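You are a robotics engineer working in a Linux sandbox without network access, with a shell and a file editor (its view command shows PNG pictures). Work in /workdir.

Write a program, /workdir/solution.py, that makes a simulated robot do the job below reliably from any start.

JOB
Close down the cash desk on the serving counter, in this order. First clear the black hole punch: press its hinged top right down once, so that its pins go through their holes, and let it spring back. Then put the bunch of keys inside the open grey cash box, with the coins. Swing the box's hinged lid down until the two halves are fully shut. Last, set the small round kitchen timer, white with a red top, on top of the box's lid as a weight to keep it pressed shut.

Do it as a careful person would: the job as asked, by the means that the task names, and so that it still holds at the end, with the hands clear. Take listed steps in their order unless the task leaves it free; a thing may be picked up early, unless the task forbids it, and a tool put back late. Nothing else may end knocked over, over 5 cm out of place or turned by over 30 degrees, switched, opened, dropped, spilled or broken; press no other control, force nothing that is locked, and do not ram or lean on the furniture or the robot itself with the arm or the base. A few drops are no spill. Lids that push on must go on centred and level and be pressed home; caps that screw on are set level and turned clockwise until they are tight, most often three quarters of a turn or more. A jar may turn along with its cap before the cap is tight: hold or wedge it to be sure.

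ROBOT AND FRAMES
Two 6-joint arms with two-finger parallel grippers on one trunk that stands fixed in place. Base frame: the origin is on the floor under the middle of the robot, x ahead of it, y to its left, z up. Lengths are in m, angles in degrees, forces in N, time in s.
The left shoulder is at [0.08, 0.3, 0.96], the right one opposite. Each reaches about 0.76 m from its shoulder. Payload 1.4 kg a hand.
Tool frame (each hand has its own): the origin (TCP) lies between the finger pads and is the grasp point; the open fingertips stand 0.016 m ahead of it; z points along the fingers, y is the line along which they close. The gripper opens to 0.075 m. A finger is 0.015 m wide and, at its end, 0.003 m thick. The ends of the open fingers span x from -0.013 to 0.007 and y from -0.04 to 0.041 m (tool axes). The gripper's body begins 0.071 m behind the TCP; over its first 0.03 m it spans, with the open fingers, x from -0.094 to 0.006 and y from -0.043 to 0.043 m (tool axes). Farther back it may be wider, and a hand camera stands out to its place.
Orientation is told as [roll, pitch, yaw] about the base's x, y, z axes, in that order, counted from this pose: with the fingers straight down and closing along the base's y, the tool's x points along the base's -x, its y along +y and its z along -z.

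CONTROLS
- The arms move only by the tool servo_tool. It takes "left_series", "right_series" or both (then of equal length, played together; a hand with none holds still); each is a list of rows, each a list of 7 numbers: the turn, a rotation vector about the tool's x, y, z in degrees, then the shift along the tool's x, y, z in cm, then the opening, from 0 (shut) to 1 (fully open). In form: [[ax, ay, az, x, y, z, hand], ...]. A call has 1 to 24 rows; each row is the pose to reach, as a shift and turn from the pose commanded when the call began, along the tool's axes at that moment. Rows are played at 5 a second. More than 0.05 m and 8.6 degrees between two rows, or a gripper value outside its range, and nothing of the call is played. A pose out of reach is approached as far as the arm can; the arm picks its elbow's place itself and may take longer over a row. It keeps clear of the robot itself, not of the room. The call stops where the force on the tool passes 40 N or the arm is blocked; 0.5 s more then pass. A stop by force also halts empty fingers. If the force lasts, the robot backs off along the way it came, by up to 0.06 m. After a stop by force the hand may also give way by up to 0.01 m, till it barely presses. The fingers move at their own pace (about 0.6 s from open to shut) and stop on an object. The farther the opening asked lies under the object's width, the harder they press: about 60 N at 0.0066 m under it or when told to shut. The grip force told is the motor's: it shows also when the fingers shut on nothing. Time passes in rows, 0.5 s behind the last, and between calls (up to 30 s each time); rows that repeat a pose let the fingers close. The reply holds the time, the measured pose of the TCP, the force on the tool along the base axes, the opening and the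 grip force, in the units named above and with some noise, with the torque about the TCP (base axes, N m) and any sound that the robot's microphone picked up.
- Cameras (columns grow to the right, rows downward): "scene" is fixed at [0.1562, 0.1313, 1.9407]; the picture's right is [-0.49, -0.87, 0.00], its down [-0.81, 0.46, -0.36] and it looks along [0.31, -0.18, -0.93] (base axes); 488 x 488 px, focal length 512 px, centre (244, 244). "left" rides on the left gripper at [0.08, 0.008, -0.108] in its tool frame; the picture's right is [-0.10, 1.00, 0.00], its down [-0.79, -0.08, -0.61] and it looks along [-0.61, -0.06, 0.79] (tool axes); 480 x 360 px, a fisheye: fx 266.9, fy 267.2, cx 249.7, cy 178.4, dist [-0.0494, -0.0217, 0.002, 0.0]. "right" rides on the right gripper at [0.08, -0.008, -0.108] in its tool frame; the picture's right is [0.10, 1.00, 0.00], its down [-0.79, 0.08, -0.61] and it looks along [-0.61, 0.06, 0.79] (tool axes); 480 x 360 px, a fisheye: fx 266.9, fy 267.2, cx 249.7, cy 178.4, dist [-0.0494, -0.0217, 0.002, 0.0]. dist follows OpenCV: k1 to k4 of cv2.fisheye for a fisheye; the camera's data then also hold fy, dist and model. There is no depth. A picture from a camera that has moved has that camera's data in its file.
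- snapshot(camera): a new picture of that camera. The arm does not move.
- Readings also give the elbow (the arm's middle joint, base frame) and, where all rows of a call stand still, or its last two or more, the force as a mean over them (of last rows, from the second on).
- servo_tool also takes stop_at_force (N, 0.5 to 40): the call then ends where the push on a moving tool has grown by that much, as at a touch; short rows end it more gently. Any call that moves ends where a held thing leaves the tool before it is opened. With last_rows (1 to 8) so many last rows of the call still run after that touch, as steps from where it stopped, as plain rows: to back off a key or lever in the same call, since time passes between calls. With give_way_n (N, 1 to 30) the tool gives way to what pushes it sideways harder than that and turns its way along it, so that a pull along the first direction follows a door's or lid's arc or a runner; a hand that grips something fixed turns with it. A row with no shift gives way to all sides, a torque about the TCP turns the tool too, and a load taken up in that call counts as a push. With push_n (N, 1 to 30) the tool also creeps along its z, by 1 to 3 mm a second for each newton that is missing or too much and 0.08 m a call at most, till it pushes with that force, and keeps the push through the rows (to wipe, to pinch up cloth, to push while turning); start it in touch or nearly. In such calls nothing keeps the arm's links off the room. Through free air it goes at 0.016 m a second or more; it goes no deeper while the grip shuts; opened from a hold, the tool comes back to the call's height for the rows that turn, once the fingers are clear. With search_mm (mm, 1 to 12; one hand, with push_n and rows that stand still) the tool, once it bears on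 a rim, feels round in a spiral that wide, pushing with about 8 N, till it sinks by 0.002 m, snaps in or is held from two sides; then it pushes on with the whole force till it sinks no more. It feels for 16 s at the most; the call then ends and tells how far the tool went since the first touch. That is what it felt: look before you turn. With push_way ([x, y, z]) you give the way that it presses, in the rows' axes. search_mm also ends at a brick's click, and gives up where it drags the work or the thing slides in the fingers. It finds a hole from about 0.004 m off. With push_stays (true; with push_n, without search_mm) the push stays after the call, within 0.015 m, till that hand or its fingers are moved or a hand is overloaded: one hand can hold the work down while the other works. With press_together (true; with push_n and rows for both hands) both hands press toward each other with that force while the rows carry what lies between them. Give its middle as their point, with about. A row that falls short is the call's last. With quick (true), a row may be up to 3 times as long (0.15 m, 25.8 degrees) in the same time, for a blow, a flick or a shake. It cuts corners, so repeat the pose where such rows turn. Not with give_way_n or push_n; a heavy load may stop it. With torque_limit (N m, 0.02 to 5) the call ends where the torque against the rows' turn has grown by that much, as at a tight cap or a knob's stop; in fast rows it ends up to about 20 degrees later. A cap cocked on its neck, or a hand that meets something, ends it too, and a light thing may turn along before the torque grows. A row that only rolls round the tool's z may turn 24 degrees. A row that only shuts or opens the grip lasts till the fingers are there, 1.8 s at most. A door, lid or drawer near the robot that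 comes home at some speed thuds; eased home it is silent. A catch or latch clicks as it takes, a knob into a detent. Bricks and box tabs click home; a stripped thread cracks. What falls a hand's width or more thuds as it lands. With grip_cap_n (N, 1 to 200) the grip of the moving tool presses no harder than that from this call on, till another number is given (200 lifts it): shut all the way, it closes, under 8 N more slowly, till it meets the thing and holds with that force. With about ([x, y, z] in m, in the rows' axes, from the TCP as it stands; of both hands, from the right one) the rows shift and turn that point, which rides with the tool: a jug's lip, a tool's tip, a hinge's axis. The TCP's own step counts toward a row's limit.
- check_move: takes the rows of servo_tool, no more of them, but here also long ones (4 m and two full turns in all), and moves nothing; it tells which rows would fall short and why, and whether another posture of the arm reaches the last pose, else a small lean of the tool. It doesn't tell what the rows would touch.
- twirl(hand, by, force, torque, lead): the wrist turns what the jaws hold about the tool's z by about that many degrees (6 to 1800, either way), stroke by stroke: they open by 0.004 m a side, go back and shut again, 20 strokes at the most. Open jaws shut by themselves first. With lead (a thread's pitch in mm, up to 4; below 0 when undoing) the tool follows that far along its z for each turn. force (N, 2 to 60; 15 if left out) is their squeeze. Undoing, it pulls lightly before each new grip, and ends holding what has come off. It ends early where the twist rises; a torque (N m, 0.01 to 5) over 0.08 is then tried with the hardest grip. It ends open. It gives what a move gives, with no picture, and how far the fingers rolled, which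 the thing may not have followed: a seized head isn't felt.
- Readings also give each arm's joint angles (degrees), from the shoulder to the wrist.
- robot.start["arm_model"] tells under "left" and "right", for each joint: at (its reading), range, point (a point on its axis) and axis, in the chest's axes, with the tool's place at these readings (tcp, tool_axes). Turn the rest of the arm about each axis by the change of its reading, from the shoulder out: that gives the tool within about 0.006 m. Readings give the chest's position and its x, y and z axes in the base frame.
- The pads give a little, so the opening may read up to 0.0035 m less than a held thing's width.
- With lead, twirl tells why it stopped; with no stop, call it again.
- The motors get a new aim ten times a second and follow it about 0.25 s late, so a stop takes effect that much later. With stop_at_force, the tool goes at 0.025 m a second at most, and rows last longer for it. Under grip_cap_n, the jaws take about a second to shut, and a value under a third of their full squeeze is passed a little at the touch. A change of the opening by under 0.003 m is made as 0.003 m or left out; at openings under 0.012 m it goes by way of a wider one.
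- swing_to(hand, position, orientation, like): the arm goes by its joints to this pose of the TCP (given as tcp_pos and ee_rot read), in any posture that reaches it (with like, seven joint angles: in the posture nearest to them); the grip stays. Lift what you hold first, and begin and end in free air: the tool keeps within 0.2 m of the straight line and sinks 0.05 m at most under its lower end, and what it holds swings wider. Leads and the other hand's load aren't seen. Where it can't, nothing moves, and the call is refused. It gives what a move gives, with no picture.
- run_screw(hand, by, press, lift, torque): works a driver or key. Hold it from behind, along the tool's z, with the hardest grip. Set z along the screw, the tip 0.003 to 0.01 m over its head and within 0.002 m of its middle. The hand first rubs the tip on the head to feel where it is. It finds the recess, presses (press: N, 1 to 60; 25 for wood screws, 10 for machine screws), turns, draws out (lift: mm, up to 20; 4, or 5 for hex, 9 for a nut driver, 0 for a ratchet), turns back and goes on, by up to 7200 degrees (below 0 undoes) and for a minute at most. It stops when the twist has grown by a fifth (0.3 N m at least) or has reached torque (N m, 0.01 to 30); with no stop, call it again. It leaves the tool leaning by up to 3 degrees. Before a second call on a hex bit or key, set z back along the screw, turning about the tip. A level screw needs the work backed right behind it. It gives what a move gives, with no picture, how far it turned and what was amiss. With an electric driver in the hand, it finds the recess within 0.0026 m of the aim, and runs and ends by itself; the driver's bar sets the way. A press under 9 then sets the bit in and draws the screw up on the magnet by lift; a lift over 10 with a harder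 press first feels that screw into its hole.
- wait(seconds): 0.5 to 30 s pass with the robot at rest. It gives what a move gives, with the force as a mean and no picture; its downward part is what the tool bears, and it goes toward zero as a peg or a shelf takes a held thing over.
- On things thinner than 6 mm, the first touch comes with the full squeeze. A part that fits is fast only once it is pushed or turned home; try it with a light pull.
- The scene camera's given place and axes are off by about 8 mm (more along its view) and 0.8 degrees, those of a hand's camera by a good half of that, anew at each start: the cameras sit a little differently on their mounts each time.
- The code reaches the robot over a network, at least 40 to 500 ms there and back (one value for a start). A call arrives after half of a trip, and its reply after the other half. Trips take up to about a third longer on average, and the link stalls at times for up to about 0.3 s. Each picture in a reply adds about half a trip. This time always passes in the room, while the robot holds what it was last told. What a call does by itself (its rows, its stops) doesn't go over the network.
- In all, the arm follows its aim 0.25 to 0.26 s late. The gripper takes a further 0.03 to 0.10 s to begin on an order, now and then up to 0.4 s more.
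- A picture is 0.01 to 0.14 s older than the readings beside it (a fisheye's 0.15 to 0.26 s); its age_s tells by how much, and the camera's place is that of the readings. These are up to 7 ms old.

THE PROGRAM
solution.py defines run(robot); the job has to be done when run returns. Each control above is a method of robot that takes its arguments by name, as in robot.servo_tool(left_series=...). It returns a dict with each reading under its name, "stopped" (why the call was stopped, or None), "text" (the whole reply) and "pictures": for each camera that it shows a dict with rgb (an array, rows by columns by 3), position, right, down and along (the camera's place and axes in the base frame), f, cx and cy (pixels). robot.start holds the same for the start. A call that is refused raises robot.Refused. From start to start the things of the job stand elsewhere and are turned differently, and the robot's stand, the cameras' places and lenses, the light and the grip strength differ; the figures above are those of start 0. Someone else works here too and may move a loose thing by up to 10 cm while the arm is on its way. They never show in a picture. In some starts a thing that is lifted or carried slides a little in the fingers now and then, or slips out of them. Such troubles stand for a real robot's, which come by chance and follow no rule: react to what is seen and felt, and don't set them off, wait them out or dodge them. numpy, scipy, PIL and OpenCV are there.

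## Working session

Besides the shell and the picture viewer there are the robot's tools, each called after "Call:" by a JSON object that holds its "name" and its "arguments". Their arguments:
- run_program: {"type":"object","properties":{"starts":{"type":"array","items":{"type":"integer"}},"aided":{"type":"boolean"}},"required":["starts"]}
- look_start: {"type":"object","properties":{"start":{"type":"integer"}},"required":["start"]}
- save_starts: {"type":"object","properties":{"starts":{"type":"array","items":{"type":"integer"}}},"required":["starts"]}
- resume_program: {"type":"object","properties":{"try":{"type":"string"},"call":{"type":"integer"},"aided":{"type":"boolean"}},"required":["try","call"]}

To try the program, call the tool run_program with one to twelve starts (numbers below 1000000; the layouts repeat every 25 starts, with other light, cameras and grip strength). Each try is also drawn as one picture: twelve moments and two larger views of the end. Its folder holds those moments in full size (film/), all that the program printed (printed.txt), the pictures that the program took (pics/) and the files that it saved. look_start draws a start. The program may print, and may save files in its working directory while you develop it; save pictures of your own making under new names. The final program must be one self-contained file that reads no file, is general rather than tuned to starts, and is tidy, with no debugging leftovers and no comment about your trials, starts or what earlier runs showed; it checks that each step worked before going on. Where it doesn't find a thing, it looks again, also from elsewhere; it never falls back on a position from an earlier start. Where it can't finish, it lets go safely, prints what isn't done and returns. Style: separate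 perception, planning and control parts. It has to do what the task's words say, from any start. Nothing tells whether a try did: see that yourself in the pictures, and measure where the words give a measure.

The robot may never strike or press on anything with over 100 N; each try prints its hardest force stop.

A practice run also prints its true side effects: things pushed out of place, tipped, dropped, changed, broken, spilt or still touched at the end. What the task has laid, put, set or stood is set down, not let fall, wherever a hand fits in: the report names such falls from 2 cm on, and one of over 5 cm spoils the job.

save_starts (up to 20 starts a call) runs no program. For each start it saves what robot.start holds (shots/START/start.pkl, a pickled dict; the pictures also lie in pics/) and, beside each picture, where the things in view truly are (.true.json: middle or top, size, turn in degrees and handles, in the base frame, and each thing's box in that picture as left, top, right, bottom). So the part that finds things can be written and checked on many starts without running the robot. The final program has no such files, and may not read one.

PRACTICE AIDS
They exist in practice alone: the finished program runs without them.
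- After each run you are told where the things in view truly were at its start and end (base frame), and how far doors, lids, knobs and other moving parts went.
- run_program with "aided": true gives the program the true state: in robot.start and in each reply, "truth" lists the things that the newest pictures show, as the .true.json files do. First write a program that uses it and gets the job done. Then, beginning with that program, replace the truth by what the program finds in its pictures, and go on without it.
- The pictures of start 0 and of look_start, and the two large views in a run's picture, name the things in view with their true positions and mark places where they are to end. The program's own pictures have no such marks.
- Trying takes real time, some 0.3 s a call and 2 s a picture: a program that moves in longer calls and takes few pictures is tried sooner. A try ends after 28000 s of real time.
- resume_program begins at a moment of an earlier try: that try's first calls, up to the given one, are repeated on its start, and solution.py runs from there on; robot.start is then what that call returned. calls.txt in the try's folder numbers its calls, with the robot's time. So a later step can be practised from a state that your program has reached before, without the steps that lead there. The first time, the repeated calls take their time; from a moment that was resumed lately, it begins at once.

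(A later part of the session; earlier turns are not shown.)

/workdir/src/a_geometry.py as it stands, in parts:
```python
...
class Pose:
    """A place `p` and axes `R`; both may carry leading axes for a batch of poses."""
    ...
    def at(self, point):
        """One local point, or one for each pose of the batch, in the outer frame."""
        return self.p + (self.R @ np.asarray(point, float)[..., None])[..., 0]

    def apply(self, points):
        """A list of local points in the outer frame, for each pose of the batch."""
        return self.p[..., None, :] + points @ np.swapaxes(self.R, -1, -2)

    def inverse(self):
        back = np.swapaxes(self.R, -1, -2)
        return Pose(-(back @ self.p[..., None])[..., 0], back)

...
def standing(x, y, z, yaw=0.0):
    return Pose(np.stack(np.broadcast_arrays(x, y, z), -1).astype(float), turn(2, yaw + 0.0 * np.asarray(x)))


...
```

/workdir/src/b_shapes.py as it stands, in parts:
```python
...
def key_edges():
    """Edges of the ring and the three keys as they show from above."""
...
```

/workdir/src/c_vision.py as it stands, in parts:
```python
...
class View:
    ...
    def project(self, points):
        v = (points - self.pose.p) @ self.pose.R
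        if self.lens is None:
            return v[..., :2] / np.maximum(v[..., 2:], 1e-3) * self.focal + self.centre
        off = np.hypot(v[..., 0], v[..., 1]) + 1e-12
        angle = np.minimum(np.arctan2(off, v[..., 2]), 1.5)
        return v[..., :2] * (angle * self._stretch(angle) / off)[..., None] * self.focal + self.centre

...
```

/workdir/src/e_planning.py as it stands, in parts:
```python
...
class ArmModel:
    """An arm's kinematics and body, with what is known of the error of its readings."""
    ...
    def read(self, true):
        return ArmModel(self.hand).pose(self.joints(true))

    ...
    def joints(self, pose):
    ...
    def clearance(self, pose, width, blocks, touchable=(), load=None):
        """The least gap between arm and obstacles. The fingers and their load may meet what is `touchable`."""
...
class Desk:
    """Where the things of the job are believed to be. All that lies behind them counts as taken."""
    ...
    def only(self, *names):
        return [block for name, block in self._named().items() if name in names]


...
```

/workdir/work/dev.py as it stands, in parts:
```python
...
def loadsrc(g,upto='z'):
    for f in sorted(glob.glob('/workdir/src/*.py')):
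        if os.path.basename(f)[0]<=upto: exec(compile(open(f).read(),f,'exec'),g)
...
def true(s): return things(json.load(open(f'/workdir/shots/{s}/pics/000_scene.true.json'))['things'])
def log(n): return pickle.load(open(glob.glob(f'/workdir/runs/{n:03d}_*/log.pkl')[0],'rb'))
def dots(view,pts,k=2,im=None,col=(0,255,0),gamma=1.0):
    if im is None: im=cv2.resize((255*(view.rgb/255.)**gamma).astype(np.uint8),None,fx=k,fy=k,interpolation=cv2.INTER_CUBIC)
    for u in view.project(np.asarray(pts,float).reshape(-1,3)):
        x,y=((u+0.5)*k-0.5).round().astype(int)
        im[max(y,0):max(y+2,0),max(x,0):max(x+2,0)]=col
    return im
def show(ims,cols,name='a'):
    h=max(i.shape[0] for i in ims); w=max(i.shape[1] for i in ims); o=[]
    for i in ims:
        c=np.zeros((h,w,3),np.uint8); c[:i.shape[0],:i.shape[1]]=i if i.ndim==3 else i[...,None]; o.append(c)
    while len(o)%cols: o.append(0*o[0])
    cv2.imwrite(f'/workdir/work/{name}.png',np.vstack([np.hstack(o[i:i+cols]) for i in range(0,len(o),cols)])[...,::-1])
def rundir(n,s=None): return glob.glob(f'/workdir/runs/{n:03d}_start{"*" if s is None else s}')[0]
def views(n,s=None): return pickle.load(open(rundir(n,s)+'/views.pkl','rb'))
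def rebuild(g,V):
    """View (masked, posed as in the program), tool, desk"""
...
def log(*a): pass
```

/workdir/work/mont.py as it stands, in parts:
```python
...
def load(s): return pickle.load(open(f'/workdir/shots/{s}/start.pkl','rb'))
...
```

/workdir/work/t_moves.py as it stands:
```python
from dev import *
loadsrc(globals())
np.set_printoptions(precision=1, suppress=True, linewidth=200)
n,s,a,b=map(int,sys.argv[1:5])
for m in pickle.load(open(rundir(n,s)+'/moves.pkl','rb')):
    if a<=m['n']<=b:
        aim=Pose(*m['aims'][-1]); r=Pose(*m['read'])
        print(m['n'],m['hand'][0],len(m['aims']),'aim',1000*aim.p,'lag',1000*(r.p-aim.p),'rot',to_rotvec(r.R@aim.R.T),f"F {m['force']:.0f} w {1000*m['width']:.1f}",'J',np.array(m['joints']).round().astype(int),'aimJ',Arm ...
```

Call:
{"name": "run_program", "arguments": {"starts": [14,9,2,4,8,15,22,6]}}

```text
start 14: the program ran to its end; ended at 405 s after 174 calls; force stops 0; side effects: none; picture: runs/016_start14/film.png
truly, at the start (base frame, m): hole punch lever middle [0.51, 0.21, 0.938], turned to -0.0 degrees (shut 0.0, open 16.0); bunch of keys middle [0.599, -0.328, 0.883], turned 54.0 degrees; cash box top [0.528, -0.107, 0.884], turned 96.0 degrees; cash box lid middle [0.399, -0.121, 1.014], turned to 105.0 degrees (shut 0.0, open 105.0); kitchen timer middle [0.453, 0.093, 0.897], turned -64.0 degrees; hole punch middle [0.52, 0.21, 0.899], turned -90.0 degrees; coin middle [0.517, -0.185, 0.885], turned 40.0 degrees; dial middle [0.453, 0.093, 0.928], turned to 0.0 degrees (shut 0.0, open 355.0); coin middle [0.508, -0.136, 0.885], turned 0.0 degrees; coin middle [0.566, -0.176, 0.885], turned -160.0 degrees; coin middle [0.499, -0.087, 0.885], turned -40.0 degrees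; cash box middle [0.528, -0.107, 0.906], turned 96.0 degrees; coin middle [0.557, -0.127, 0.885], turned 160.0 degrees; coin middle [0.49, -0.038, 0.885], turned -80.0 degrees; coin middle [0.548, -0.078, 0.885], turned 120.0 degrees; coin middle [0.539, -0.029, 0.885], turned 80.0 degrees
truly, at the end (base frame, m): hole punch lever middle [0.51, 0.21, 0.938], turned to -0.0 degrees (shut 0.0, open 16.0); cash box lid middle [0.523, -0.081, 0.956], turned to -0.0 degrees (shut 0.0, open 105.0); kitchen timer middle [0.562, -0.075, 0.98], turned -64.0 degrees; hole punch middle [0.52, 0.21, 0.899], turned -90.0 degrees; desk bell middle [0.57, 0.57, 0.911], turned 90.0 degrees; card reader enter key middle [0.635, -0.493, 0.905], slid to -0.0 (shut 0.0, open 0.002); card reader cancel key middle [0.64, -0.461, 0.905], slid to -0.0 (shut 0.0, open 0.002)
truly, parts that move: hole punch lever turns from 0 (shut) to 16 (open) degrees: -0 at the start, -0 to 16 on the way, -0 at the end; cash box lid turns from 0 (shut) to 105 (open) degrees: 105 at the start, -0 to 105 on the way, -0 at the end; dial turns from 0 (shut) to 355 (open) degrees: 0 at the start, 0 to 0 on the way, 0 at the end; card reader cancel key slides from 0 (shut) to 2 (open) mm: -0 at the start, -0 to -0 on the way, -0 at the end; card reader enter key slides from 0 (shut) to 2 (open) mm: -0 at the start, -0 to -0 on the way, -0 at the end; coffee machine switch turns from -7 (shut) to 7 (open) degrees: -7 at the start, -7 to -7 on the way, -7 at the end; coffee machine lid turns from 0 (shut) to 100 (open) degrees: -0 at the start, -0 to -0 on the way, -0 at the end; pager one key slides from 0 (shut) to 4 (open) mm: -0 at the start, -0 to -0 on the way, -0 at the end
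[41] heard: thud
stow_keys: the cash box is not where it was
[128] heard: click
The cash desk is closed down.

start 9: the program ran to its end; ended at 315 s after 145 calls; force stops 0; side effects: none; picture: runs/016_start9/film.png
truly, at the start (base frame, m): hole punch lever middle [0.56, 0.26, 0.938], turned to -0.0 degrees (shut 0.0, open 16.0); bunch of keys middle [0.539, -0.358, 0.883], turned 136.0 degrees; cash box top [0.579, -0.064, 0.884], turned 62.0 degrees; cash box lid middle [0.465, -0.002, 1.014], turned to 105.0 degrees (shut 0.0, open 105.0); kitchen timer middle [0.574, 0.136, 0.897], turned -11.0 degrees; hole punch middle [0.57, 0.26, 0.899], turned -90.0 degrees; coin middle [0.525, -0.122, 0.885], turned 6.0 degrees; coin middle [0.571, -0.143, 0.885], turned 166.0 degrees; dial middle [0.574, 0.136, 0.928], turned to 0.0 degrees (shut 0.0, open 355.0); coin middle [0.546, -0.076, 0.885], turned -34.0 degrees; coin middle [0.591, -0.097, 0.885], turned 126.0 degrees; cash box middle [0.579, -0.064, 0.906], turned 62.0 degrees; card reader cancel key middle [0.69, -0.411, 0.905], slid to -0.0 (shut 0.0, open 0.002); coin middle [0.567, -0.031, 0.885], turned -75.0 degrees; card reader enter key middle [0.685, -0.443, 0.905], slid to -0.0 (shut 0.0, open 0.002); guest pager middle [0.72, 0.35, 0.89], turned -90.0 degrees
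truly, at the end (base frame, m): hole punch lever middle [0.56, 0.26, 0.938], turned to -0.0 degrees (shut 0.0, open 16.0); bunch of keys middle [0.555, -0.097, 0.889], turned -168.0 degrees; cash box lid middle [0.581, -0.065, 0.956], turned to -0.0 degrees (shut 0.0, open 105.0); kitchen timer middle [0.541, -0.042, 0.98], turned -48.0 degrees; hole punch middle [0.571, 0.26, 0.899], turned -90.0 degrees; coin middle [0.525, -0.122, 0.885], turned 5.0 degrees
truly, parts that move: hole punch lever turns from 0 (shut) to 16 (open) degrees: -0 at the start, -0 to 16 on the way, -0 at the end; cash box lid turns from 0 (shut) to 105 (open) degrees: 105 at the start, -0 to 105 on the way, -0 at the end; dial turns from 0 (shut) to 355 (open) degrees: 0 at the start, 0 to 0 on the way, 0 at the end; card reader cancel key slides from 0 (shut) to 2 (open) mm: -0 at the start, -0 to -0 on the way, -0 at the end; card reader enter key slides from 0 (shut) to 2 (open) mm: -0 at the start, -0 to -0 on the way, -0 at the end; card reader five key slides from 0 (shut) to 2 (open) mm: -0 at the start, -0 to -0 on the way, -0 at the end; coffee machine switch turns from -7 (shut) to 7 (open) degrees: -7 at the start, -7 to -7 on the way, -7 at the end; butter lid turns from 0 (shut) to 95 (open) degrees: -0 at the start, -0 to -0 on the way, -0 at the end
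[44] heard: thud
[99] heard: click
The cash desk is closed down.

start 2: the program ran to its end; ended at 439 s after 179 calls; force stops 0; side effects: none; picture: runs/016_start2/film.png
truly, at the start (base frame, m): hole punch lever middle [0.56, 0.26, 0.938], turned to -0.0 degrees (shut 0.0, open 16.0); bunch of keys middle [0.496, -0.31, 0.883], turned -96.0 degrees; cash box top [0.544, -0.105, 0.884], turned 101.0 degrees; cash box lid middle [0.416, -0.13, 1.014], turned to 105.0 degrees (shut 0.0, open 105.0); kitchen timer middle [0.568, 0.128, 0.897], turned -108.0 degrees; hole punch middle [0.57, 0.26, 0.899], turned -90.0 degrees; dial middle [0.568, 0.128, 0.928], turned to 0.0 degrees (shut 0.0, open 355.0); coin middle [0.54, -0.184, 0.885], turned 45.0 degrees; coin middle [0.526, -0.136, 0.885], turned 5.0 degrees; coin middle [0.513, -0.087, 0.885], turned -35.0 degrees; cash box middle [0.544, -0.105, 0.906], turned 101.0 degrees; coin middle [0.588, -0.171, 0.885], turned -155.0 degrees; coin middle [0.575, -0.123, 0.885], turned 165.0 degrees; coin middle [0.5, -0.039, 0.885], turned -75.0 degrees; guest pager middle [0.72, 0.35, 0.89], turned -90.0 degrees; guest pager middle [0.72, 0.21, 0.89], turned -90.0 degrees
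truly, at the end (base frame, m): hole punch lever middle [0.56, 0.26, 0.938], turned to -0.0 degrees (shut 0.0, open 16.0); bunch of keys middle [0.552, -0.144, 0.889], turned -136.0 degrees; cash box lid middle [0.547, -0.103, 0.956], turned to -0.0 degrees (shut 0.0, open 105.0); kitchen timer middle [0.491, -0.087, 0.98], turned -128.0 degrees; hole punch middle [0.571, 0.26, 0.899], turned -90.0 degrees; coin middle [0.54, -0.183, 0.885], turned 46.0 degrees; dial middle [0.491, -0.087, 1.01], turned to 0.2 degrees (shut 0.0, open 355.0); coin middle [0.527, -0.133, 0.885], turned 5.0 degrees
truly, parts that move: hole punch lever turns from 0 (shut) to 16 (open) degrees: -0 at the start, -0 to 16 on the way, -0 at the end; cash box lid turns from 0 (shut) to 105 (open) degrees: 105 at the start, -0 to 105 on the way, -0 at the end; dial turns from 0 (shut) to 355 (open) degrees: 0 at the start, 0 to 0.2 on the way, 0.2 at the end; card reader cancel key slides from 0 (shut) to 2 (open) mm: -0 at the start, -0 to -0 on the way, -0 at the end; card reader enter key slides from 0 (shut) to 2 (open) mm: -0 at the start, -0 to -0 on the way, -0 at the end; coffee machine switch turns from -7 (shut) to 7 (open) degrees: -7 at the start, -7 to -7 on the way, -7 at the end; card reader five key slides from 0 (shut) to 2 (open) mm: -0 at the start, -0 to -0 on the way, -0 at the end; butter lid turns from 0 (shut) to 95 (open) degrees: -0 at the start, -0 to -0 on the way, -0 at the end
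[43] heard: thud
stow_keys: the fingers have not got the right hold
stow_keys: the fingers have not got the right hold
[134] heard: click
The cash desk is closed down.

start 4: the program ran to its end; ended at 377 s after 179 calls; force stops 0; side effects: none; picture: runs/016_start4/film.png
truly, at the start (base frame, m): hole punch lever middle [0.51, 0.21, 0.938], turned to -0.0 degrees (shut 0.0, open 16.0); bunch of keys middle [0.466, -0.415, 0.883], turned -90.0 degrees; cash box top [0.551, -0.155, 0.884], turned -96.0 degrees; cash box lid middle [0.68, -0.169, 1.014], turned to 105.0 degrees (shut 0.0, open 105.0); kitchen timer middle [0.509, 0.06, 0.897], turned -54.0 degrees; coin middle [0.523, -0.229, 0.885], turned -112.0 degrees; hole punch middle [0.52, 0.21, 0.899], turned -90.0 degrees; coin middle [0.525, -0.179, 0.885], turned -72.0 degrees; coin middle [0.573, -0.231, 0.885], turned 88.0 degrees; coin middle [0.527, -0.129, 0.885], turned -32.0 degrees; cash box middle [0.551, -0.155, 0.906], turned -96.0 degrees; coin middle [0.575, -0.181, 0.885], turned 128.0 degrees; coin middle [0.529, -0.079, 0.885], turned 8.0 degrees; dial middle [0.509, 0.06, 0.928], turned to 0.0 degrees (shut 0.0, open 355.0); coin middle [0.577, -0.131, 0.885], turned 168.0 degrees; coin middle [0.579, -0.081, 0.885], turned -152.0 degrees
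truly, at the end (base frame, m): hole punch lever middle [0.51, 0.21, 0.938], turned to -0.0 degrees (shut 0.0, open 16.0); cash box lid middle [0.552, -0.112, 0.956], turned to -0.0 degrees (shut 0.0, open 105.0); kitchen timer middle [0.516, -0.096, 0.98], turned -31.0 degrees; hole punch middle [0.52, 0.21, 0.899], turned -90.0 degrees; desk bell middle [0.57, 0.57, 0.911], turned 90.0 degrees; card reader enter key middle [0.635, -0.493, 0.905], slid to -0.0 (shut 0.0, open 0.002); card reader cancel key middle [0.64, -0.461, 0.905], slid to -0.0 (shut 0.0, open 0.002); dial middle [0.516, -0.096, 1.01], turned to 0.0 degrees (shut 0.0, open 355.0)
truly, parts that move: hole punch lever turns from 0 (shut) to 16 (open) degrees: -0 at the start, -0 to 16 on the way, -0 at the end; cash box lid turns from 0 (shut) to 105 (open) degrees: 105 at the start, -0 to 105 on the way, -0 at the end; dial turns from 0 (shut) to 355 (open) degrees: 0 at the start, 0 to 0 on the way, 0 at the end; card reader cancel key slides from 0 (shut) to 2 (open) mm: -0 at the start, -0 to -0 on the way, -0 at the end; card reader enter key slides from 0 (shut) to 2 (open) mm: -0 at the start, -0 to -0 on the way, -0 at the end; pager one key slides from 0 (shut) to 4 (open) mm: -0 at the start, -0 to -0 on the way, -0 at the end; pager four key slides from 0 (shut) to 4 (open) mm: -0 at the start, -0 to -0 on the way, -0 at the end; pager seven key slides from 0 (shut) to 4 (open) mm: -0 at the start, -0 to -0 on the way, -0 at the end
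[39] heard: thud
stow_keys: the keys have moved
stow_keys: the cash box is not where it was
[136] heard: click
The cash desk is closed down.

start 8: the program ran to its end; ended at 330 s after 154 calls; force stops 0; side effects: none; picture: runs/016_start8/film.png
truly, at the start (base frame, m): hole punch lever middle [0.51, 0.26, 0.938], turned to -0.0 degrees (shut 0.0, open 16.0); bunch of keys middle [0.458, -0.307, 0.883], turned -145.0 degrees; cash box top [0.531, -0.095, 0.884], turned 174.0 degrees; cash box lid middle [0.517, -0.224, 1.014], turned to 105.0 degrees (shut 0.0, open 105.0); kitchen timer middle [0.532, 0.126, 0.897], turned 90.0 degrees; hole punch middle [0.52, 0.26, 0.899], turned -90.0 degrees; coin middle [0.455, -0.117, 0.885], turned -2.0 degrees; coin middle [0.505, -0.119, 0.885], turned 38.0 degrees; coin middle [0.457, -0.067, 0.885], turned 158.0 degrees; dial middle [0.532, 0.126, 0.928], turned to 0.0 degrees (shut 0.0, open 355.0); cash box middle [0.531, -0.095, 0.906], turned 174.0 degrees; coin middle [0.507, -0.069, 0.885], turned -162.0 degrees; coin middle [0.555, -0.121, 0.885], turned 78.0 degrees; coin middle [0.557, -0.071, 0.885], turned -122.0 degrees; coin middle [0.605, -0.123, 0.885], turned 118.0 degrees; card reader cancel key middle [0.64, -0.411, 0.905], slid to -0.0 (shut 0.0, open 0.002)
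truly, at the end (base frame, m): hole punch lever middle [0.51, 0.26, 0.938], turned to -0.0 degrees (shut 0.0, open 16.0); bunch of keys middle [0.532, -0.089, 0.888], turned 131.0 degrees; cash box lid middle [0.53, -0.093, 0.956], turned to -0.0 degrees (shut 0.0, open 105.0); kitchen timer middle [0.538, -0.054, 0.98], turned 114.0 degrees; hole punch middle [0.52, 0.26, 0.899], turned -90.0 degrees; coin middle [0.454, -0.118, 0.885], turned -2.0 degrees; desk bell middle [0.57, 0.62, 0.911], turned 90.0 degrees; card reader enter key middle [0.635, -0.443, 0.905], slid to -0.0 (shut 0.0, open 0.002); card reader cancel key middle [0.64, -0.411, 0.905], slid to -0.0 (shut 0.0, open 0.002); coin middle [0.504, -0.119, 0.885], turned 38.0 degrees; card reader five key middle [0.669, -0.433, 0.911], slid to -0.0 (shut 0.0, open 0.002)
truly, parts that move: hole punch lever turns from 0 (shut) to 16 (open) degrees: -0 at the start, -0 to 16 on the way, -0 at the end; cash box lid turns from 0 (shut) to 105 (open) degrees: 105 at the start, -0 to 105 on the way, -0 at the end; dial turns from 0 (shut) to 355 (open) degrees: 0 at the start, 0 to 0 on the way, 0 at the end; card reader cancel key slides from 0 (shut) to 2 (open) mm: -0 at the start, -0 to -0 on the way, -0 at the end; card reader enter key slides from 0 (shut) to 2 (open) mm: -0 at the start, -0 to -0 on the way, -0 at the end; card reader five key slides from 0 (shut) to 2 (open) mm: -0 at the start, -0 to -0 on the way, -0 at the end; pager one key slides from 0 (shut) to 4 (open) mm: -0 at the start, -0 to -0 on the way, -0 at the end; pager four key slides from 0 (shut) to 4 (open) mm: -0 at the start, -0 to -0 on the way, -0 at the end
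[44] heard: thud
[100] heard: click
weight_lid: the hand does not see the timer as expected
The cash desk is closed down.

start 15: the program ran to its end; ended at 347 s after 163 calls; force stops 0; side effects: cash box was pushed out of place; picture: runs/016_start15/film.png
truly, at the start (base frame, m): hole punch lever middle [0.51, 0.16, 0.938], turned to -0.0 degrees (shut 0.0, open 16.0); bunch of keys middle [0.537, -0.416, 0.883], turned -47.0 degrees; cash box top [0.56, -0.173, 0.884], turned 85.0 degrees; cash box lid middle [0.43, -0.163, 1.014], turned to 105.0 degrees (shut 0.0, open 105.0); kitchen timer middle [0.44, 0.037, 0.897], turned 154.0 degrees; coin middle [0.534, -0.248, 0.885], turned 29.0 degrees; hole punch middle [0.52, 0.16, 0.899], turned -90.0 degrees; coin middle [0.584, -0.248, 0.885], turned -171.0 degrees; coin middle [0.535, -0.198, 0.885], turned -11.0 degrees; card reader cancel key middle [0.64, -0.511, 0.905], slid to -0.0 (shut 0.0, open 0.002); dial middle [0.44, 0.037, 0.928], turned to 0.0 degrees (shut 0.0, open 355.0); coin middle [0.585, -0.198, 0.885], turned 149.0 degrees; cash box middle [0.56, -0.173, 0.906], turned 85.0 degrees; coin middle [0.535, -0.148, 0.885], turned -51.0 degrees; coin middle [0.585, -0.148, 0.885], turned 109.0 degrees; desk bell middle [0.57, 0.52, 0.911], turned 90.0 degrees
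truly, at the end (base frame, m): hole punch lever middle [0.51, 0.16, 0.938], turned to -0.0 degrees (shut 0.0, open 16.0); cash box lid middle [0.572, -0.069, 0.956], turned to -0.0 degrees (shut 0.0, open 105.0); kitchen timer middle [0.529, -0.072, 0.98], turned 137.0 degrees; desk bell middle [0.57, 0.52, 0.911], turned 90.0 degrees; hole punch middle [0.52, 0.16, 0.899], turned -90.0 degrees; card reader cancel key middle [0.64, -0.511, 0.905], slid to -0.0 (shut 0.0, open 0.002)
truly, parts that move: hole punch lever turns from 0 (shut) to 16 (open) degrees: -0 at the start, -0 to 16 on the way, -0 at the end; cash box lid turns from 0 (shut) to 105 (open) degrees: 105 at the start, -0 to 105 on the way, -0 at the end; card reader cancel key slides from 0 (shut) to 2 (open) mm: -0 at the start, -0 to -0 on the way, -0 at the end; dial turns from 0 (shut) to 355 (open) degrees: 0 at the start, 0 to 0 on the way, 0 at the end; butter lid turns from 0 (shut) to 95 (open) degrees: -0 at the start, -0 to -0 on the way, -0 at the end; coffee machine lid turns from 0 (shut) to 100 (open) degrees: -0 at the start, -0 to -0 on the way, -0 at the end; card reader enter key slides from 0 (shut) to 2 (open) mm: -0 at the start, -0 to -0 on the way, -0 at the end; coffee machine switch turns from -7 (shut) to 7 (open) degrees: -7 at the start, -7 to -7 on the way, -7 at the end
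[43] heard: thud
[103] heard: click
[124] STOPPED stopped in row 3 (right hand): the arm was blocked (hand on something outside); the commanded pose is now the measured one
The cash desk is closed down.

start 22: the program ran to its end; ended at 363 s after 155 calls; force stops 0; side effects: none; picture: runs/016_start22/film.png
truly, at the start (base frame, m): hole punch lever middle [0.56, 0.26, 0.938], turned to -0.0 degrees (shut 0.0, open 16.0); bunch of keys middle [0.613, -0.316, 0.883], turned 16.0 degrees; cash box top [0.566, -0.097, 0.884], turned -86.0 degrees; cash box lid middle [0.696, -0.087, 1.014], turned to 105.0 degrees (shut 0.0, open 105.0); kitchen timer middle [0.485, 0.135, 0.897], turned -86.0 degrees; hole punch middle [0.57, 0.26, 0.899], turned -90.0 degrees; dial middle [0.485, 0.135, 0.928], turned to 0.0 degrees (shut 0.0, open 355.0); coin middle [0.552, -0.175, 0.885], turned -101.0 degrees; coin middle [0.545, -0.125, 0.885], turned -61.0 degrees; coin middle [0.602, -0.167, 0.885], turned 98.0 degrees; cash box middle [0.566, -0.097, 0.906], turned -86.0 degrees; coin middle [0.538, -0.076, 0.885], turned -21.0 degrees; coin middle [0.594, -0.118, 0.885], turned 138.0 degrees; coin middle [0.587, -0.069, 0.885], turned 179.0 degrees; coin middle [0.53, -0.027, 0.885], turned 19.0 degrees; card reader cancel key middle [0.69, -0.411, 0.905], slid to -0.0 (shut 0.0, open 0.002)
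truly, at the end (base frame, m): hole punch lever middle [0.56, 0.26, 0.938], turned to -0.0 degrees (shut 0.0, open 16.0); bunch of keys middle [0.541, -0.073, 0.888], turned -17.0 degrees; cash box lid middle [0.548, -0.079, 0.956], turned to -0.0 degrees (shut 0.0, open 105.0); kitchen timer middle [0.513, -0.075, 0.98], turned -113.0 degrees; hole punch middle [0.57, 0.26, 0.899], turned -90.0 degrees; dial middle [0.513, -0.075, 1.01], turned to 0.0 degrees (shut 0.0, open 355.0)
truly, parts that move: hole punch lever turns from 0 (shut) to 16 (open) degrees: -0 at the start, -0 to 16 on the way, -0 at the end; cash box lid turns from 0 (shut) to 105 (open) degrees: 105 at the start, -0 to 105 on the way, -0 at the end; dial turns from 0 (shut) to 355 (open) degrees: 0 at the start, 0 to 0 on the way, 0 at the end; card reader cancel key slides from 0 (shut) to 2 (open) mm: -0 at the start, -0 to -0 on the way, -0 at the end; card reader enter key slides from 0 (shut) to 2 (open) mm: -0 at the start, -0 to -0 on the way, -0 at the end; card reader five key slides from 0 (shut) to 2 (open) mm: -0 at the start, -0 to -0 on the way, -0 at the end; butter lid turns from 0 (shut) to 95 (open) degrees: -0 at the start, -0 to -0 on the way, -0 at the end; pager one key slides from 0 (shut) to 4 (open) mm: -0 at the start, -0 to -0 on the way, -0 at the end
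[43] heard: thud
stow_keys: the keys have moved
[110] heard: click
The cash desk is closed down.

start 6: the program ran to its end; ended at 344 s after 142 calls; force stops 0; side effects: none; picture: runs/016_start6/film.png
truly, at the start (base frame, m): hole punch lever middle [0.56, 0.21, 0.938], turned to -0.0 degrees (shut 0.0, open 16.0); bunch of keys middle [0.539, -0.292, 0.883], turned 42.0 degrees; cash box top [0.575, -0.098, 0.884], turned 4.0 degrees; cash box lid middle [0.565, 0.032, 1.014], turned to 105.0 degrees (shut 0.0, open 105.0); kitchen timer middle [0.627, 0.06, 0.897], turned -167.0 degrees; coin middle [0.505, -0.134, 0.885], turned 109.0 degrees; hole punch middle [0.57, 0.21, 0.899], turned -90.0 degrees; coin middle [0.554, -0.126, 0.885], turned 68.0 degrees; coin middle [0.497, -0.084, 0.885], turned -52.0 degrees; coin middle [0.547, -0.077, 0.885], turned -92.0 degrees; cash box middle [0.575, -0.098, 0.906], turned 4.0 degrees; coin middle [0.603, -0.119, 0.885], turned 28.0 degrees; coin middle [0.596, -0.07, 0.885], turned -132.0 degrees; coin middle [0.653, -0.112, 0.885], turned -12.0 degrees; guest pager middle [0.72, 0.3, 0.89], turned -90.0 degrees; dial middle [0.627, 0.06, 0.928], turned to 0.0 degrees (shut 0.0, open 355.0)
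truly, at the end (base frame, m): hole punch lever middle [0.56, 0.21, 0.938], turned to -0.0 degrees (shut 0.0, open 16.0); cash box lid middle [0.575, -0.1, 0.956], turned to -0.0 degrees (shut 0.0, open 105.0); kitchen timer middle [0.552, -0.057, 0.98], turned 170.0 degrees; hole punch middle [0.57, 0.21, 0.899], turned -90.0 degrees
truly, parts that move: hole punch lever turns from 0 (shut) to 16 (open) degrees: -0 at the start, -0 to 16 on the way, -0 at the end; cash box lid turns from 0 (shut) to 105 (open) degrees: 105 at the start, -0 to 105 on the way, -0 at the end; dial turns from 0 (shut) to 355 (open) degrees: 0 at the start, 0 to 0 on the way, 0 at the end; card reader cancel key slides from 0 (shut) to 2 (open) mm: -0 at the start, -0 to -0 on the way, -0 at the end; card reader enter key slides from 0 (shut) to 2 (open) mm: -0 at the start, -0 to -0 on the way, -0 at the end; coffee machine switch turns from -7 (shut) to 7 (open) degrees: -7 at the start, -7 to -7 on the way, -7 at the end; butter lid turns from 0 (shut) to 95 (open) degrees: -0 at the start, -0 to -0 on the way, -0 at the end; card reader five key slides from 0 (shut) to 2 (open) mm: -0 at the start, -0 to -0 on the way, -0 at the end
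[43] heard: thud
[100] heard: click
The cash desk is closed down.
```

```bash
cd /workdir; for s in 15 4 14 22; do echo == $s; grep -v -E "sink|see (punch|timer)|  lid (105|0)$" runs/016_start$s/log.txt | sed -n '/STEP stow/,$p' | cut -c1-130; done
```

```text
== 15
[45]   STEP stow_keys
[45]   plan keys right cost 3.2 [-10.7  51.1  51.4  60.   -0.8  12.7]
[50]   see keys [ 538.5 -419.2  883.9] -44.3 match 0.43 share 1.00
[53]   see keys [ 536.8 -419.1  886. ] -44.3 match 0.45 share 1.00
[65]   grip 0.0075
[70]   see box [ 558.8 -171.9  883.8] 86.7 match 0.47 share 0.46
[79]   release 0.0075 [ 1.7  0.5 -8.5]
[83]   see keys [ 549.8 -213.5  885. ] 44.1 match 0.44 share 0.87
[83]   STEP swing_lid
[83]   plan box left cost 8.6 [-16.5  44.6  86.7 -35.1 -40.1  83.4]
[89]   see box [ 561.5 -173.5  884.5] 86.4 match 0.49 share 0.39
[94]    lid [-6.1 -2.6  6. ] 9.237 
[96]    lid [  8.4   4.  -18.3] 8.823 
[98]    lid [  3.8   8.3 -25.9] 5.108 
[100]    lid [ -5.8 -12.4 -19.4] 10.37 
[103] heard: click
[105]   see box [569.5 -68.5 881.2] 96.0 match 0.55 share 1.00
[105]   STEP latch_lid
[105]   plan box right cost 5.0 [24.2 49.2 47.2 44.7  7.1 71.1]
[109]   see box [568.5 -71.7 884.5] 96.2 match 0.60 share 0.44
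[124] STOPPED stopped in row 3 (right hand): the arm was blocked (hand on something outside); the commanded pose is now the measur
[125]   STEP weight_lid
[125]   plan timer right cost 2.9 [ 44.7  36.4  71.7  44.  -15.8 -21.6]
[135]   miss [-2.7 -0.   2.3]
[137]   grip 0.0611
[141]   held [15.6  0.9 24.2] [-0.6  3.7] 0.0611 [ -5.5  -3.  -16.6]
[144]   see box [571.9 -74.6 884.4] 95.5 match 0.48 share 0.77
[145]   held [14.6 -0.  23.5] [-0.6 -0.5] 0.0611 [-7.2  1.1 -5.6]
[163]   see box [569.9 -68.6 882.6] 96.0 match 0.55 share 1.00
== 4
[41]   STEP stow_keys
[41]   plan keys right cost 1.0 [-12.4  29.4  88.1  42.5 -19.4 -39.5]
[46]   see keys [ 468.7 -417.3  879.4] -88.5 match 0.47 share 1.00
[49]   see keys [ 549.6 -368.5  880. ] -89.7 match 0.44 share 1.00
[49]   TROUBLE the keys have moved
[52]   see box [ 559.7 -156.6  878.5] -96.4 match 0.62 share 1.00
[52]   see keys [ 556.2 -370.1  880. ] -90.5 match 0.44 share 1.00
[52]   plan keys right cost 1.5 [-10.1  47.8  56.6  57.1  -7.1 -47. ]
[55]   see keys [ 553.6 -369.6  878.5] -89.7 match 0.44 share 1.00
[58]   see keys [ 552.9 -369.5  879.9] -88.8 match 0.49 share 1.00
[68]   grip 0.0074
[73]   see box [ 552.  -144.1  882.5] -98.7 match 0.34 share 0.53
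[74]   see box [ 566.4 -134.8  880. ] -96.3 match 0.25 share 0.73
[74]   TROUBLE the cash box is not where it was
[87]   see box [ 562.9 -112.4  876.5] -103.7 match 0.59 share 1.00
[87]   see keys [ 555.1 -370.2  880. ] -90.5 match 0.45 share 1.00
[87]   plan keys right cost 1.2 [ -6.1  44.7  63.2  51.3 -19.2 -48. ]
[90]   see keys [ 551.3 -368.2  879.9] -92.5 match 0.49 share 1.00
[93]   see keys [ 551.5 -367.3  879.7] -92.0 match 0.48 share 1.00
[103]   grip 0.0077
[108]   see box [ 557.5 -112.5  881.8] -103.7 match 0.64 share 0.59
[117]   release 0.0074 [ 4.5  2.4 -2.3]
[121]   see keys [ 556.5 -108.1  885.2] -35.9 match 0.50 share 1.00
[121]   STEP swing_lid
[121]   plan box right cost 6.0 [-18.6   4.  137.7 -20.8  75.7 104.7]
[124]   see box [ 560.9 -109.   878.5] -103.7 match 0.43 share 0.42
[125]   see box [ 562.  -112.8  880. ] -103.7 match 0.58 share 0.97
[130]    lid [ 6.6 -5.   0.1] 6.468 
[132]    lid [  0.5   5.3 -10.4] 6.077 
[134]    lid [ -2.3   0.1 -10.5] 1.847 
[136] heard: click
[136]    lid [ 0.9 -0.1 -5. ] 2.345 heard: click
[140]   see box [ 561.3 -110.2  880.7] -103.8 match 0.45 share 1.00
[140]   STEP latch_lid
[140]   STEP weight_lid
[140]   plan timer left cost 3.1 [-22.6  22.8  95.5  15.2 -21.3 -16.9]
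[151]   miss [ 0.8  0.5 -1.7]
[153]   grip 0.0608
[156]   held [24.8 -1.2 17.2] [0.8 1.1] 0.0608 [ -5.8   5.3 -21.4]
[159]   see box [ 562.2 -115.3  885. ] -103.3 match 0.58 share 0.53
[160]   held [24.3 -0.4 18.3] [2.1 1.8] 0.0608 [ -2.1   3.5 -10.1]
[179]   see box [ 560.9 -111.1  882.7] -103.3 match 0.47 share 1.00
== 14
[43]   STEP stow_keys
[43]   plan keys right cost 2.9 [ -2.1  48.5  57.1  61.2  -9.8 -90.1]
[48]   see keys [ 598.2 -333.7  881.5] 56.8 match 0.50 share 1.00
[50]   see keys [ 599.4 -333.7  883.4] 55.6 match 0.50 share 1.00
[58]   grip 0.0074
[62]   see box [ 524.3 -106.3  886.1] 100.9 match 0.42 share 0.40
[63]   see box [518.3 -85.1 880. ] 100.6 match 0.55 share 0.69
[63]   TROUBLE the cash box is not where it was
[77]   see box [518.8 -83.8 878.2] 101.5 match 0.60 share 1.00
[77]   see keys [ 603.7 -335.9  880. ] 54.7 match 0.46 share 1.00
[77]   plan keys right cost 3.2 [ -2.2  50.   54.4  62.3  -9.7 -89.7]
[80]   see keys [ 603.4 -333.3  882.8] 57.2 match 0.50 share 1.00
[82]   see keys [ 603.2 -332.5  885.1] 55.6 match 0.48 share 1.00
[93]   grip 0.0074
[98]   see box [521.9 -86.  885.7] 101.5 match 0.62 share 0.45
[107]   release 0.0074 [ 2.3  1.4 -1.4]
[111]   see keys [532.2 -85.4 887.2] 71.7 match 0.49 share 1.00
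[111]   STEP swing_lid
[111]   plan box left cost 5.4 [ -6.7  25.   97.4  -1.8 -54.2  43.7]
[117]   see box [524.9 -90.  883. ] 102.3 match 0.54 share 0.75
[122]    lid [-4.  -0.5  1.7] 0.9274 
[124]    lid [ 2.6  3.1 -3.4] 6.308 
[126]    lid [  2.2   4.  -10.5] 1.273 
[128] heard: click
[128]    lid [ 3.1 -2.3 -4.3] 5.946 heard: click
[133]   see box [521.  -84.6 882.3] 101.5 match 0.43 share 1.00
[133]   STEP latch_lid
[133]   STEP weight_lid
[133]   plan timer right cost 3.5 [ 49.9  50.4  48.7  54.  -24.9 -37. ]
[145]   miss [-0.5 -1.3 -0.9]
[147]   grip 0.0612
[152]   held [18.1  0.5 19.3] [-0.3  3.4] 0.0612 [ -3.3  -4.  -18.7]
[155]   see box [521.1 -87.8 888.9] 101.2 match 0.62 share 0.38
[156]   held [17.6  1.  19.1] [-1.3  1.7] 0.0612 [ -5.2  -1.1 -16.5]
[174]   see box [526.9 -83.1 882.5] 102.0 match 0.41 share 1.00
== 22
[45]   STEP stow_keys
[45]   plan keys right cost 1.4 [-1.9 51.4 50.  51.9 19.8 48.7]
[50]   see keys [ 612.9 -314.5  880.4] 17.6 match 0.47 share 1.00
[53]   see keys [ 559.4 -331.3  879. ] 20.9 match 0.50 share 0.88
[53]   TROUBLE the keys have moved
[57]   see box [567.5 -94.9 881.2] -85.5 match 0.61 share 1.00
[57]   see keys [ 562.8 -331.3  880. ] 22.3 match 0.35 share 1.00
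[57]   plan keys right cost 1.0 [-5.6 42.8 64.6 53.1 25.5 56.7]
[60]   see keys [ 558.6 -332.   878.3] 20.5 match 0.51 share 1.00
[62]   see keys [ 557.8 -331.9  879. ] 20.7 match 0.49 share 1.00
[73]   grip 0.0076
[77]   see box [564.8 -93.9 881.3] -85.0 match 0.60 share 0.60
[89]   release 0.0076 [ 1.7  1.1 -2.4]
[93]   see keys [562.1 -91.  880.4] -10.8 match 0.52 share 1.00
[93]   STEP swing_lid
[93]   plan box left cost 12.0 [-31.3  12.9 138.5 -52.1  -5.6 -89.9]
[99]   see box [ 566.7 -102.6  882.4] -84.6 match 0.63 share 0.25
[104]    lid [  4.4   5.  -10.6] 3.28 
[106]    lid [ -2.3  -2.6 -15.5] 5.248 
[108]    lid [ -3.3   3.3 -20.1] 2.335 
[110] heard: click
[110]    lid [ -4.7  -8.4 -25.4] 8.548 heard: click
[115]   see box [553.4 -80.6 876.2] -82.9 match 0.45 share 1.00
[115]   STEP latch_lid
[115]   STEP weight_lid
[115]   plan timer right cost 0.8 [ 47.7  54.7  40.   42.7  -8.9 -10. ]
[127]   miss [-2.7 -2.6  0.5]
[129]   grip 0.0609
[132]   held [15.7 -8.4 18.7] [-4.7  2.9] 0.0609 [-3.8 -4.6 -9.5]
[135]   see box [549.2 -80.  882.8] -82.4 match 0.51 share 0.74
[136]   held [17.9 -9.4 19.6] [-2.4  7.2] 0.0609 [ -4.1   2.2 -17.5]
[155]   see box [553.1 -80.9 876.3] -82.7 match 0.45 share 1.00
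```

```bash
cd /workdir/work; python3 t_moves.py 16 4 66 73; python3 t_moves.py 16 14 56 62; cat > t_path.py <<'E'
from dev import *
loadsrc(globals())
np.set_printoptions(precision=0, suppress=True, linewidth=200)
n,s,a,b=map(int,sys.argv[1:5])
V=[V for V in views(n,s) if V['n']>=b][0]
d=Desk(**{k:(Pose(*x) if isinstance(x,tuple) else x) for k,x in V['desk'].items()})
for m in pickle.load(open(rundir(n,s)+'/moves.pkl','rb')):
    if a<=m['n']<=b:
        A=V['arms'][m['hand']]; M=ArmModel(m['hand'],A['err']); M.base=A['base']
        for q in m['aims']:
            t=M.true(Pose(*q)); print(m['n'],1000*d.box.inverse().at(t.p),{k:int(1000*M.clearance(t,m['width'],d.only(k))) for k in ('walls','lid','counter')},M.joints(t))
E
python3 t_path.py 16 4 70 72; python3 t_path.py 16 14 60 61
```

```text
66 r 2 aim [ 568.7 -379.8  878.6] lag [-0.9  0.1 17.3] rot [-0.3 -0.7  0.2] F 11 w 21.5 J [-10  47   0  58  56  96  45] aimJ [-10  48  60  54  -6 -45]
67 r 6 aim [ 568.7 -379.8  878.6] lag [-2.7 -0.6 16.4] rot [-0.7 -0.4  0.1] F 6 w 8.3 J [-10  47   0  59  56  97  45] aimJ [-10  48  60  54  -6 -45]
68 r 2 aim [ 568.7 -379.8  878.6] lag [ 0.5 -1.  16.3] rot [-0.7 -1.1  0.2] F 5 w 7.4 J [-10  47   0  59  55  97  45] aimJ [-10  48  60  54  -6 -45]
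69 r 4 aim [ 567.4 -378.8  902. ] lag [-1.5 -0.3 -0.6] rot [-0.3  0.   0.3] F 7 w 7.4 J [-10  48   0  55  59  96  45] aimJ [-10  48  55  60  -6 -45]
70 r 3 aim [ 569.1 -379.3  919.6] lag [-1.5 -0.1 -4.2] rot [ 0.   0.5 -0. ] F 7 w 7.4 J [-10  48   0  52  62  96  45] aimJ [-10  47  52  62  -6 -45]
71 r 1 aim [ 569.3 -379.5  923.6] lag [-0.8 -0.1 -5. ] rot [0.1 0.9 0.1] F 3 w 7.4 J [-10  48   0  51  63  96  45] aimJ [-10  47  52  62  -6 -45]
72 r 13 aim [ 546.9 -179.3  984. ] lag [-0.5 -1.1 -3.2] rot [-0.3  0.6  0.1] F 4 w 7.5 J [13 48  0 35 79 99 51] aimJ [ 13  48  36  78  -9 -51]
56 r 2 aim [ 585.9 -306.7  885.4] lag [ 0.9  2.4 10.7] rot [-0.2 -0.4  0.1] F 9 w 21.1 J [-2 48  0 55 63 99 89] aimJ [ -2  49  57  61  -9 -89]
57 r 6 aim [ 585.9 -306.7  885.4] lag [-0.3  2.2  9.2] rot [ 0.2 -0.5  0.2] F 4 w 8.0 J [-2 48  0 56 62 99 89] aimJ [ -2  49  57  61  -9 -89]
58 r 2 aim [ 585.9 -306.7  885.4] lag [-0.3  2.1  9.2] rot [ 0.2 -0.5  0.2] F 3 w 7.4 J [-2 48  0 56 62 99 89] aimJ [ -2  49  57  61  -9 -89]
59 r 4 aim [ 586.9 -306.5  909.3] lag [-1.7  2.5 -0.4] rot [0.3 0.  0.2] F 13 w 7.4 J [-2 49  0 52 66 99 89] aimJ [ -2  49  51  67 -10 -89]
60 r 2 aim [ 588.6 -306.7  920.3] lag [-1.8  1.6 -0.8] rot [0.5 0.2 0. ] F 8 w 7.4 J [-2 49  0 48 69 99 89] aimJ [ -2  50  47  69 -10 -89]
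61 r 12 aim [ 524.6 -127.1  977. ] lag [ 0.9 -0.3 -7.6] rot [-0.4  0.4 -0.1] F 6 w 7.4 J [ 20  43   0  48  80 104 107] aimJ [  20   42   47   81  -14 -107]
70 [223.  36.  31.] {'walls': 34, 'lid': 76, 'counter': 13} [-10.  48.  54.  60.  -6. -45.]
70 [223.  37.  37.] {'walls': 39, 'lid': 77, 'counter': 19} [-10.  47.  53.  61.  -6. -45.]
70 [223.  37.  43.] {'walls': 44, 'lid': 78, 'counter': 25} [-10.  47.  52.  62.  -6. -45.]
71 [223.  37.  47.] {'walls': 47, 'lid': 79, 'counter': 29} [-10.  47.  52.  62.  -6. -45.]
72 [206.  36.  55.] {'walls': 54, 'lid': 69, 'counter': 37} [ -8.  48.  48.  66.  -7. -46.]
72 [189.  36.  60.] {'walls': 52, 'lid': 63, 'counter': 42} [ -6.  48.  47.  67.  -7. -46.]
72 [171.  34.  64.] {'walls': 37, 'lid': 55, 'counter': 47} [ -4.  48.  46.  68.  -7. -47.]
72 [154.  32.  69.] {'walls': 22, 'lid': 47, 'counter': 52} [ -2.  48.  45.  69.  -7. -47.]
72 [137.  29.  74.] {'walls': 7, 'lid': 39, 'counter': 56} [ -0.  48.  44.  70.  -7. -48.]
72 [120.  26.  79.] {'walls': 8, 'lid': 34, 'counter': 61} [  1.  48.  43.  71.  -8. -48.]
72 [104.  22.  84.] {'walls': 18, 'lid': 36, 'counter': 66} [  3.  48.  42.  73.  -8. -49.]
72 [87. 17. 88.] {'walls': 32, 'lid': 41, 'counter': 71} [  5.  48.  41.  74.  -8. -49.]
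72 [71. 12. 93.] {'walls': 47, 'lid': 47, 'counter': 76} [  7.  48.  39.  75.  -8. -50.]
72 [55.  6. 98.] {'walls': 63, 'lid': 53, 'counter': 80} [  9.  48.  38.  76.  -8. -50.]
72 [ 39.  -0. 103.] {'walls': 75, 'lid': 60, 'counter': 85} [ 11.  48.  37.  77.  -9. -51.]
72 [ 24.  -7. 107.] {'walls': 77, 'lid': 68, 'counter': 90} [ 13.  48.  36.  78.  -9. -51.]
72 [ 24.  -7. 107.] {'walls': 77, 'lid': 68, 'counter': 90} [ 13.  48.  36.  78.  -9. -51.]
60 [-206.  -38.   46.] {'walls': 65, 'lid': 49, 'counter': 28} [ -2.  50.  49.  68. -10. -89.]
60 [-206.  -39.   51.] {'walls': 69, 'lid': 51, 'counter': 34} [ -2.  50.  47.  69. -10. -89.]
61 [-186.  -36.   63.] {'walls': 53, 'lid': 47, 'counter': 45} [ -0.  49.  46.  72. -10. -91.]
61 [-169.  -35.   67.] {'walls': 37, 'lid': 42, 'counter': 50} [  2.  49.  46.  73. -10. -92.]
61 [-151.  -33.   72.] {'walls': 21, 'lid': 39, 'counter': 55} [  4.  48.  46.  74. -10. -94.]
61 [-133.  -30.   76.] {'walls': 7, 'lid': 39, 'counter': 59} [  6.  47.  46.  75. -11. -95.]
61 [-116.  -27.   81.] {'walls': 13, 'lid': 40, 'counter': 64} [  8.  46.  46.  76. -11. -97.]
61 [-99. -23.  85.] {'walls': 21, 'lid': 43, 'counter': 68} [ 10.  46.  46.  77. -12. -99.]
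61 [-82. -18.  90.] {'walls': 36, 'lid': 47, 'counter': 73} [  12.   45.   46.   77.  -12. -100.]
61 [-66. -13.  94.] {'walls': 52, 'lid': 49, 'counter': 77} [  14.   44.   47.   78.  -12. -102.]
61 [-50.  -7.  99.] {'walls': 68, 'lid': 45, 'counter': 81} [  16.   44.   47.   79.  -13. -104.]
61 [-34.  -1. 103.] {'walls': 76, 'lid': 41, 'counter': 86} [  18.   43.   47.   80.  -13. -105.]
61 [-19.   6. 108.] {'walls': 80, 'lid': 36, 'counter': 90} [  20.   42.   47.   81.  -14. -107.]
61 [-19.   6. 108.] {'walls': 80, 'lid': 36, 'counter': 90} [  20.   42.   47.   81.  -14. -107.]
```

```bash
cd /workdir; grep -v -E "sink|see (punch)|  lid (105|0)$" runs/016_start8/log.txt | sed -n '/STEP weight/,$p' | cut -c1-130;  grep -v -E "see (punch|timer)|  lid (105|0)$" runs/016_start2/log.txt | sed -n '/STEP stow/,/STEP swing/p' | cut -c1-130; cd work; cat > t_k.py <<'E'
from dev import *
loadsrc(globals())
ims=[]
for n,s in ((16,2),(14,0)):
  L=open(rundir(n,s)+'/log.txt').read()
  import re
  for m in re.finditer(r'\[(\d+)\]   see keys \[(.*?)\] (\S+) .*\n\[\d+\]     sink',L):
    V=[V for V in views(n,s) if V['n']==int(m[1])][0]; v,t,d=rebuild(globals(),V)
    p=np.array(m[2].split(),float)/1000; k=standing(*p,float(m[3]))
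    im=dots(v,k.apply(key_edges()[0]),4,gamma=.7); u=v.project(p)*4; x=int(np.clip(u[0]-300,0,1320)); y=int(np.clip(u[1]-300,0,840))
    ims.append(im[y:y+600,x:x+600])
show(ims,3)
E
python3 t_k.py
```

```text
[105]   STEP weight_lid
[105]   plan timer right cost 1.3 [ 45.3  57.1  40.2  35.5 -13.3  -8. ]
[109]   see timer [528.3 131.5 880. ] 0.0 match 0.00 share 0.00
[109]   TROUBLE the hand does not see the timer as expected
[113]   see box [524.7 -92.  885.1] 174.4 match 0.57 share 1.00
[113]   see timer [472.5 135.7 880. ] -0.0 match 0.72 share 1.00
[113]   plan timer right cost 0.8 [47.2 52.  46.9 40.5 -2.9  1.6]
[117]   see timer [470.8 136.3 889.4] 0.0 match 0.48 share 1.00
[120]   see timer [472.  138.5 888.4] 0.0 match 0.47 share 1.00
[125]   see timer [473.3 139.3 889.7] 0.0 match 0.43 share 0.88
[125]   miss [-3.2 -0.3 -2. ]
[127]   grip 0.0609
[133]   held [12.6  4.7 15.2] [-1.2  3.3] 0.0609 [ -2.5  -5.7 -19.4]
[133]   see timer [470.1 143.3 921. ] 0.0 match 0.51 share 0.55
[136]   see box [526.5 -89.5 885.6] 174.5 match 0.62 share 0.40
[137]   held [14.6  3.1 13.7] [-2.2  2.6] 0.0609 [ -1.9  -1.9 -19.5]
[137]   see timer [ 527.6  -54.7 1000.1] 21.9 match 0.53 share 0.53
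[154]   see box [524.5 -92.  885.9] 174.4 match 0.55 share 1.00
[154]   see timer [535.5 -51.  964.5] -0.0 match 0.73 share 1.00
[45]   STEP stow_keys
[45]   plan keys right cost 5.9 [ -5.8  38.2  72.8  66.8  20.6 110.1]
[50]   see keys [ 500.3 -303.5  883.3] -93.8 match 0.50 share 1.00
[52]   see keys [ 501.  -305.4  885.5] -93.2 match 0.49 share 0.96
[54]     sink below -10.5 lag -5.3 force 9.5 [-0.5 -1.4]
[55]     sink below -7.1 lag -3.7 force 0.4 [-0.  -1.5]
[56]     sink below -3.4 lag -2.4 force 4.4 [-0.1 -1.3]
[57]     sink below -2.9 lag 2.0 force 5.4 [-2.2 -0.8]
[58]     sink below -2.2 lag 6.3 force 6.9 [-2.5 -0.6]
[59]     sink below -2.0 lag 11.1 force 8.6 [-2.8 -0.9]
[61]   grip 0
[62]   TROUBLE the fingers have not got the right hold
[66]   see box [554.2 -99.5 877.3] 101.2 match 0.60 share 1.00
[66]   see keys [ 509.6 -298.8  880. ] -105.1 match 0.47 share 1.00
[66]   plan keys right cost 3.8 [ -5.4  38.2  72.8  66.2  20.5 108.6]
[69]   see keys [ 504.8 -296.5  882.6] -105.4 match 0.48 share 1.00
[71]   see keys [ 505.4 -298.   884.6] -104.8 match 0.48 share 0.97
[73]     sink below -11.2 lag -3.2 force 4.6 [-1.6  0.2]
[74]     sink below -5.6 lag -3.8 force 0.4 [-0.4  0.4]
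[75]     sink below -3.3 lag -1.1 force 6.7 [-0.8 -0.4]
[76]     sink below -3.1 lag 3.7 force 9.7 [-0.7  0.1]
[77]     sink below -2.4 lag 8.0 force 9.1 [-0.8 -0.1]
[78]     sink below -2.2 lag 12.8 force 7.9 [-0.7 -0.2]
[80]   grip 0
[81]   TROUBLE the fingers have not got the right hold
[85]   see box [554.4 -99.5 876.7] 101.2 match 0.61 share 1.00
[85]   see keys [ 514.8 -295.6  880. ] -107.0 match 0.45 share 1.00
[85]   plan keys right cost 3.8 [ -4.9  38.8  71.9  65.6  20.4 106. ]
[88]   see keys [ 510.2 -293.6  882.7] -105.3 match 0.49 share 1.00
[90]   see keys [ 510.6 -297.6  884.6] -105.6 match 0.45 share 1.00
[92]     sink below -10.1 lag 0.3 force 4.3 [ 0.6 -0.3]
[93]     sink below -7.5 lag 2.7 force 1.2 [-0.5 -0.4]
[94]     sink below -4.0 lag 4.2 force 1.7 [-1.4 -0.2]
[95]     sink below -1.5 lag 6.7 force 7.6 [-0.6 -0.5]
[96]     sink below -1.3 lag 11.4 force 9.0 [-0.6 -0.5]
[98]   grip 0.0076
[102]   see box [548.9 -96.5 883.5] 102.3 match 0.56 share 0.66
[106]     sink below -12.6 lag -7.2 force 12.2 [-0.4  0.3]
[107]     sink below -11.0 lag -3.8 force 6.3 [-0.7 -0.2]
[108]     sink below -8.3 lag -1.6 force 6.4 [-1.4 -0.5]
[109]     sink below -5.1 lag 0.2 force 6.8 [-1.7 -1.1]
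[110]     sink below -0.9 lag 1.0 force 8.3 [-2.7 -0.9]
[111]     sink below -0.4 lag 5.5 force 7.7 [-2.7 -1.2]
[112]     sink below -0.4 lag 10.6 force 10.5 [-3.1 -0.6]
[112]   release 0.0076 [3.1 0.6 0.5]
[116]   see keys [ 554.1 -140.2  891.3] -134.9 match 0.43 share 1.00
[116]   STEP swing_lid
```

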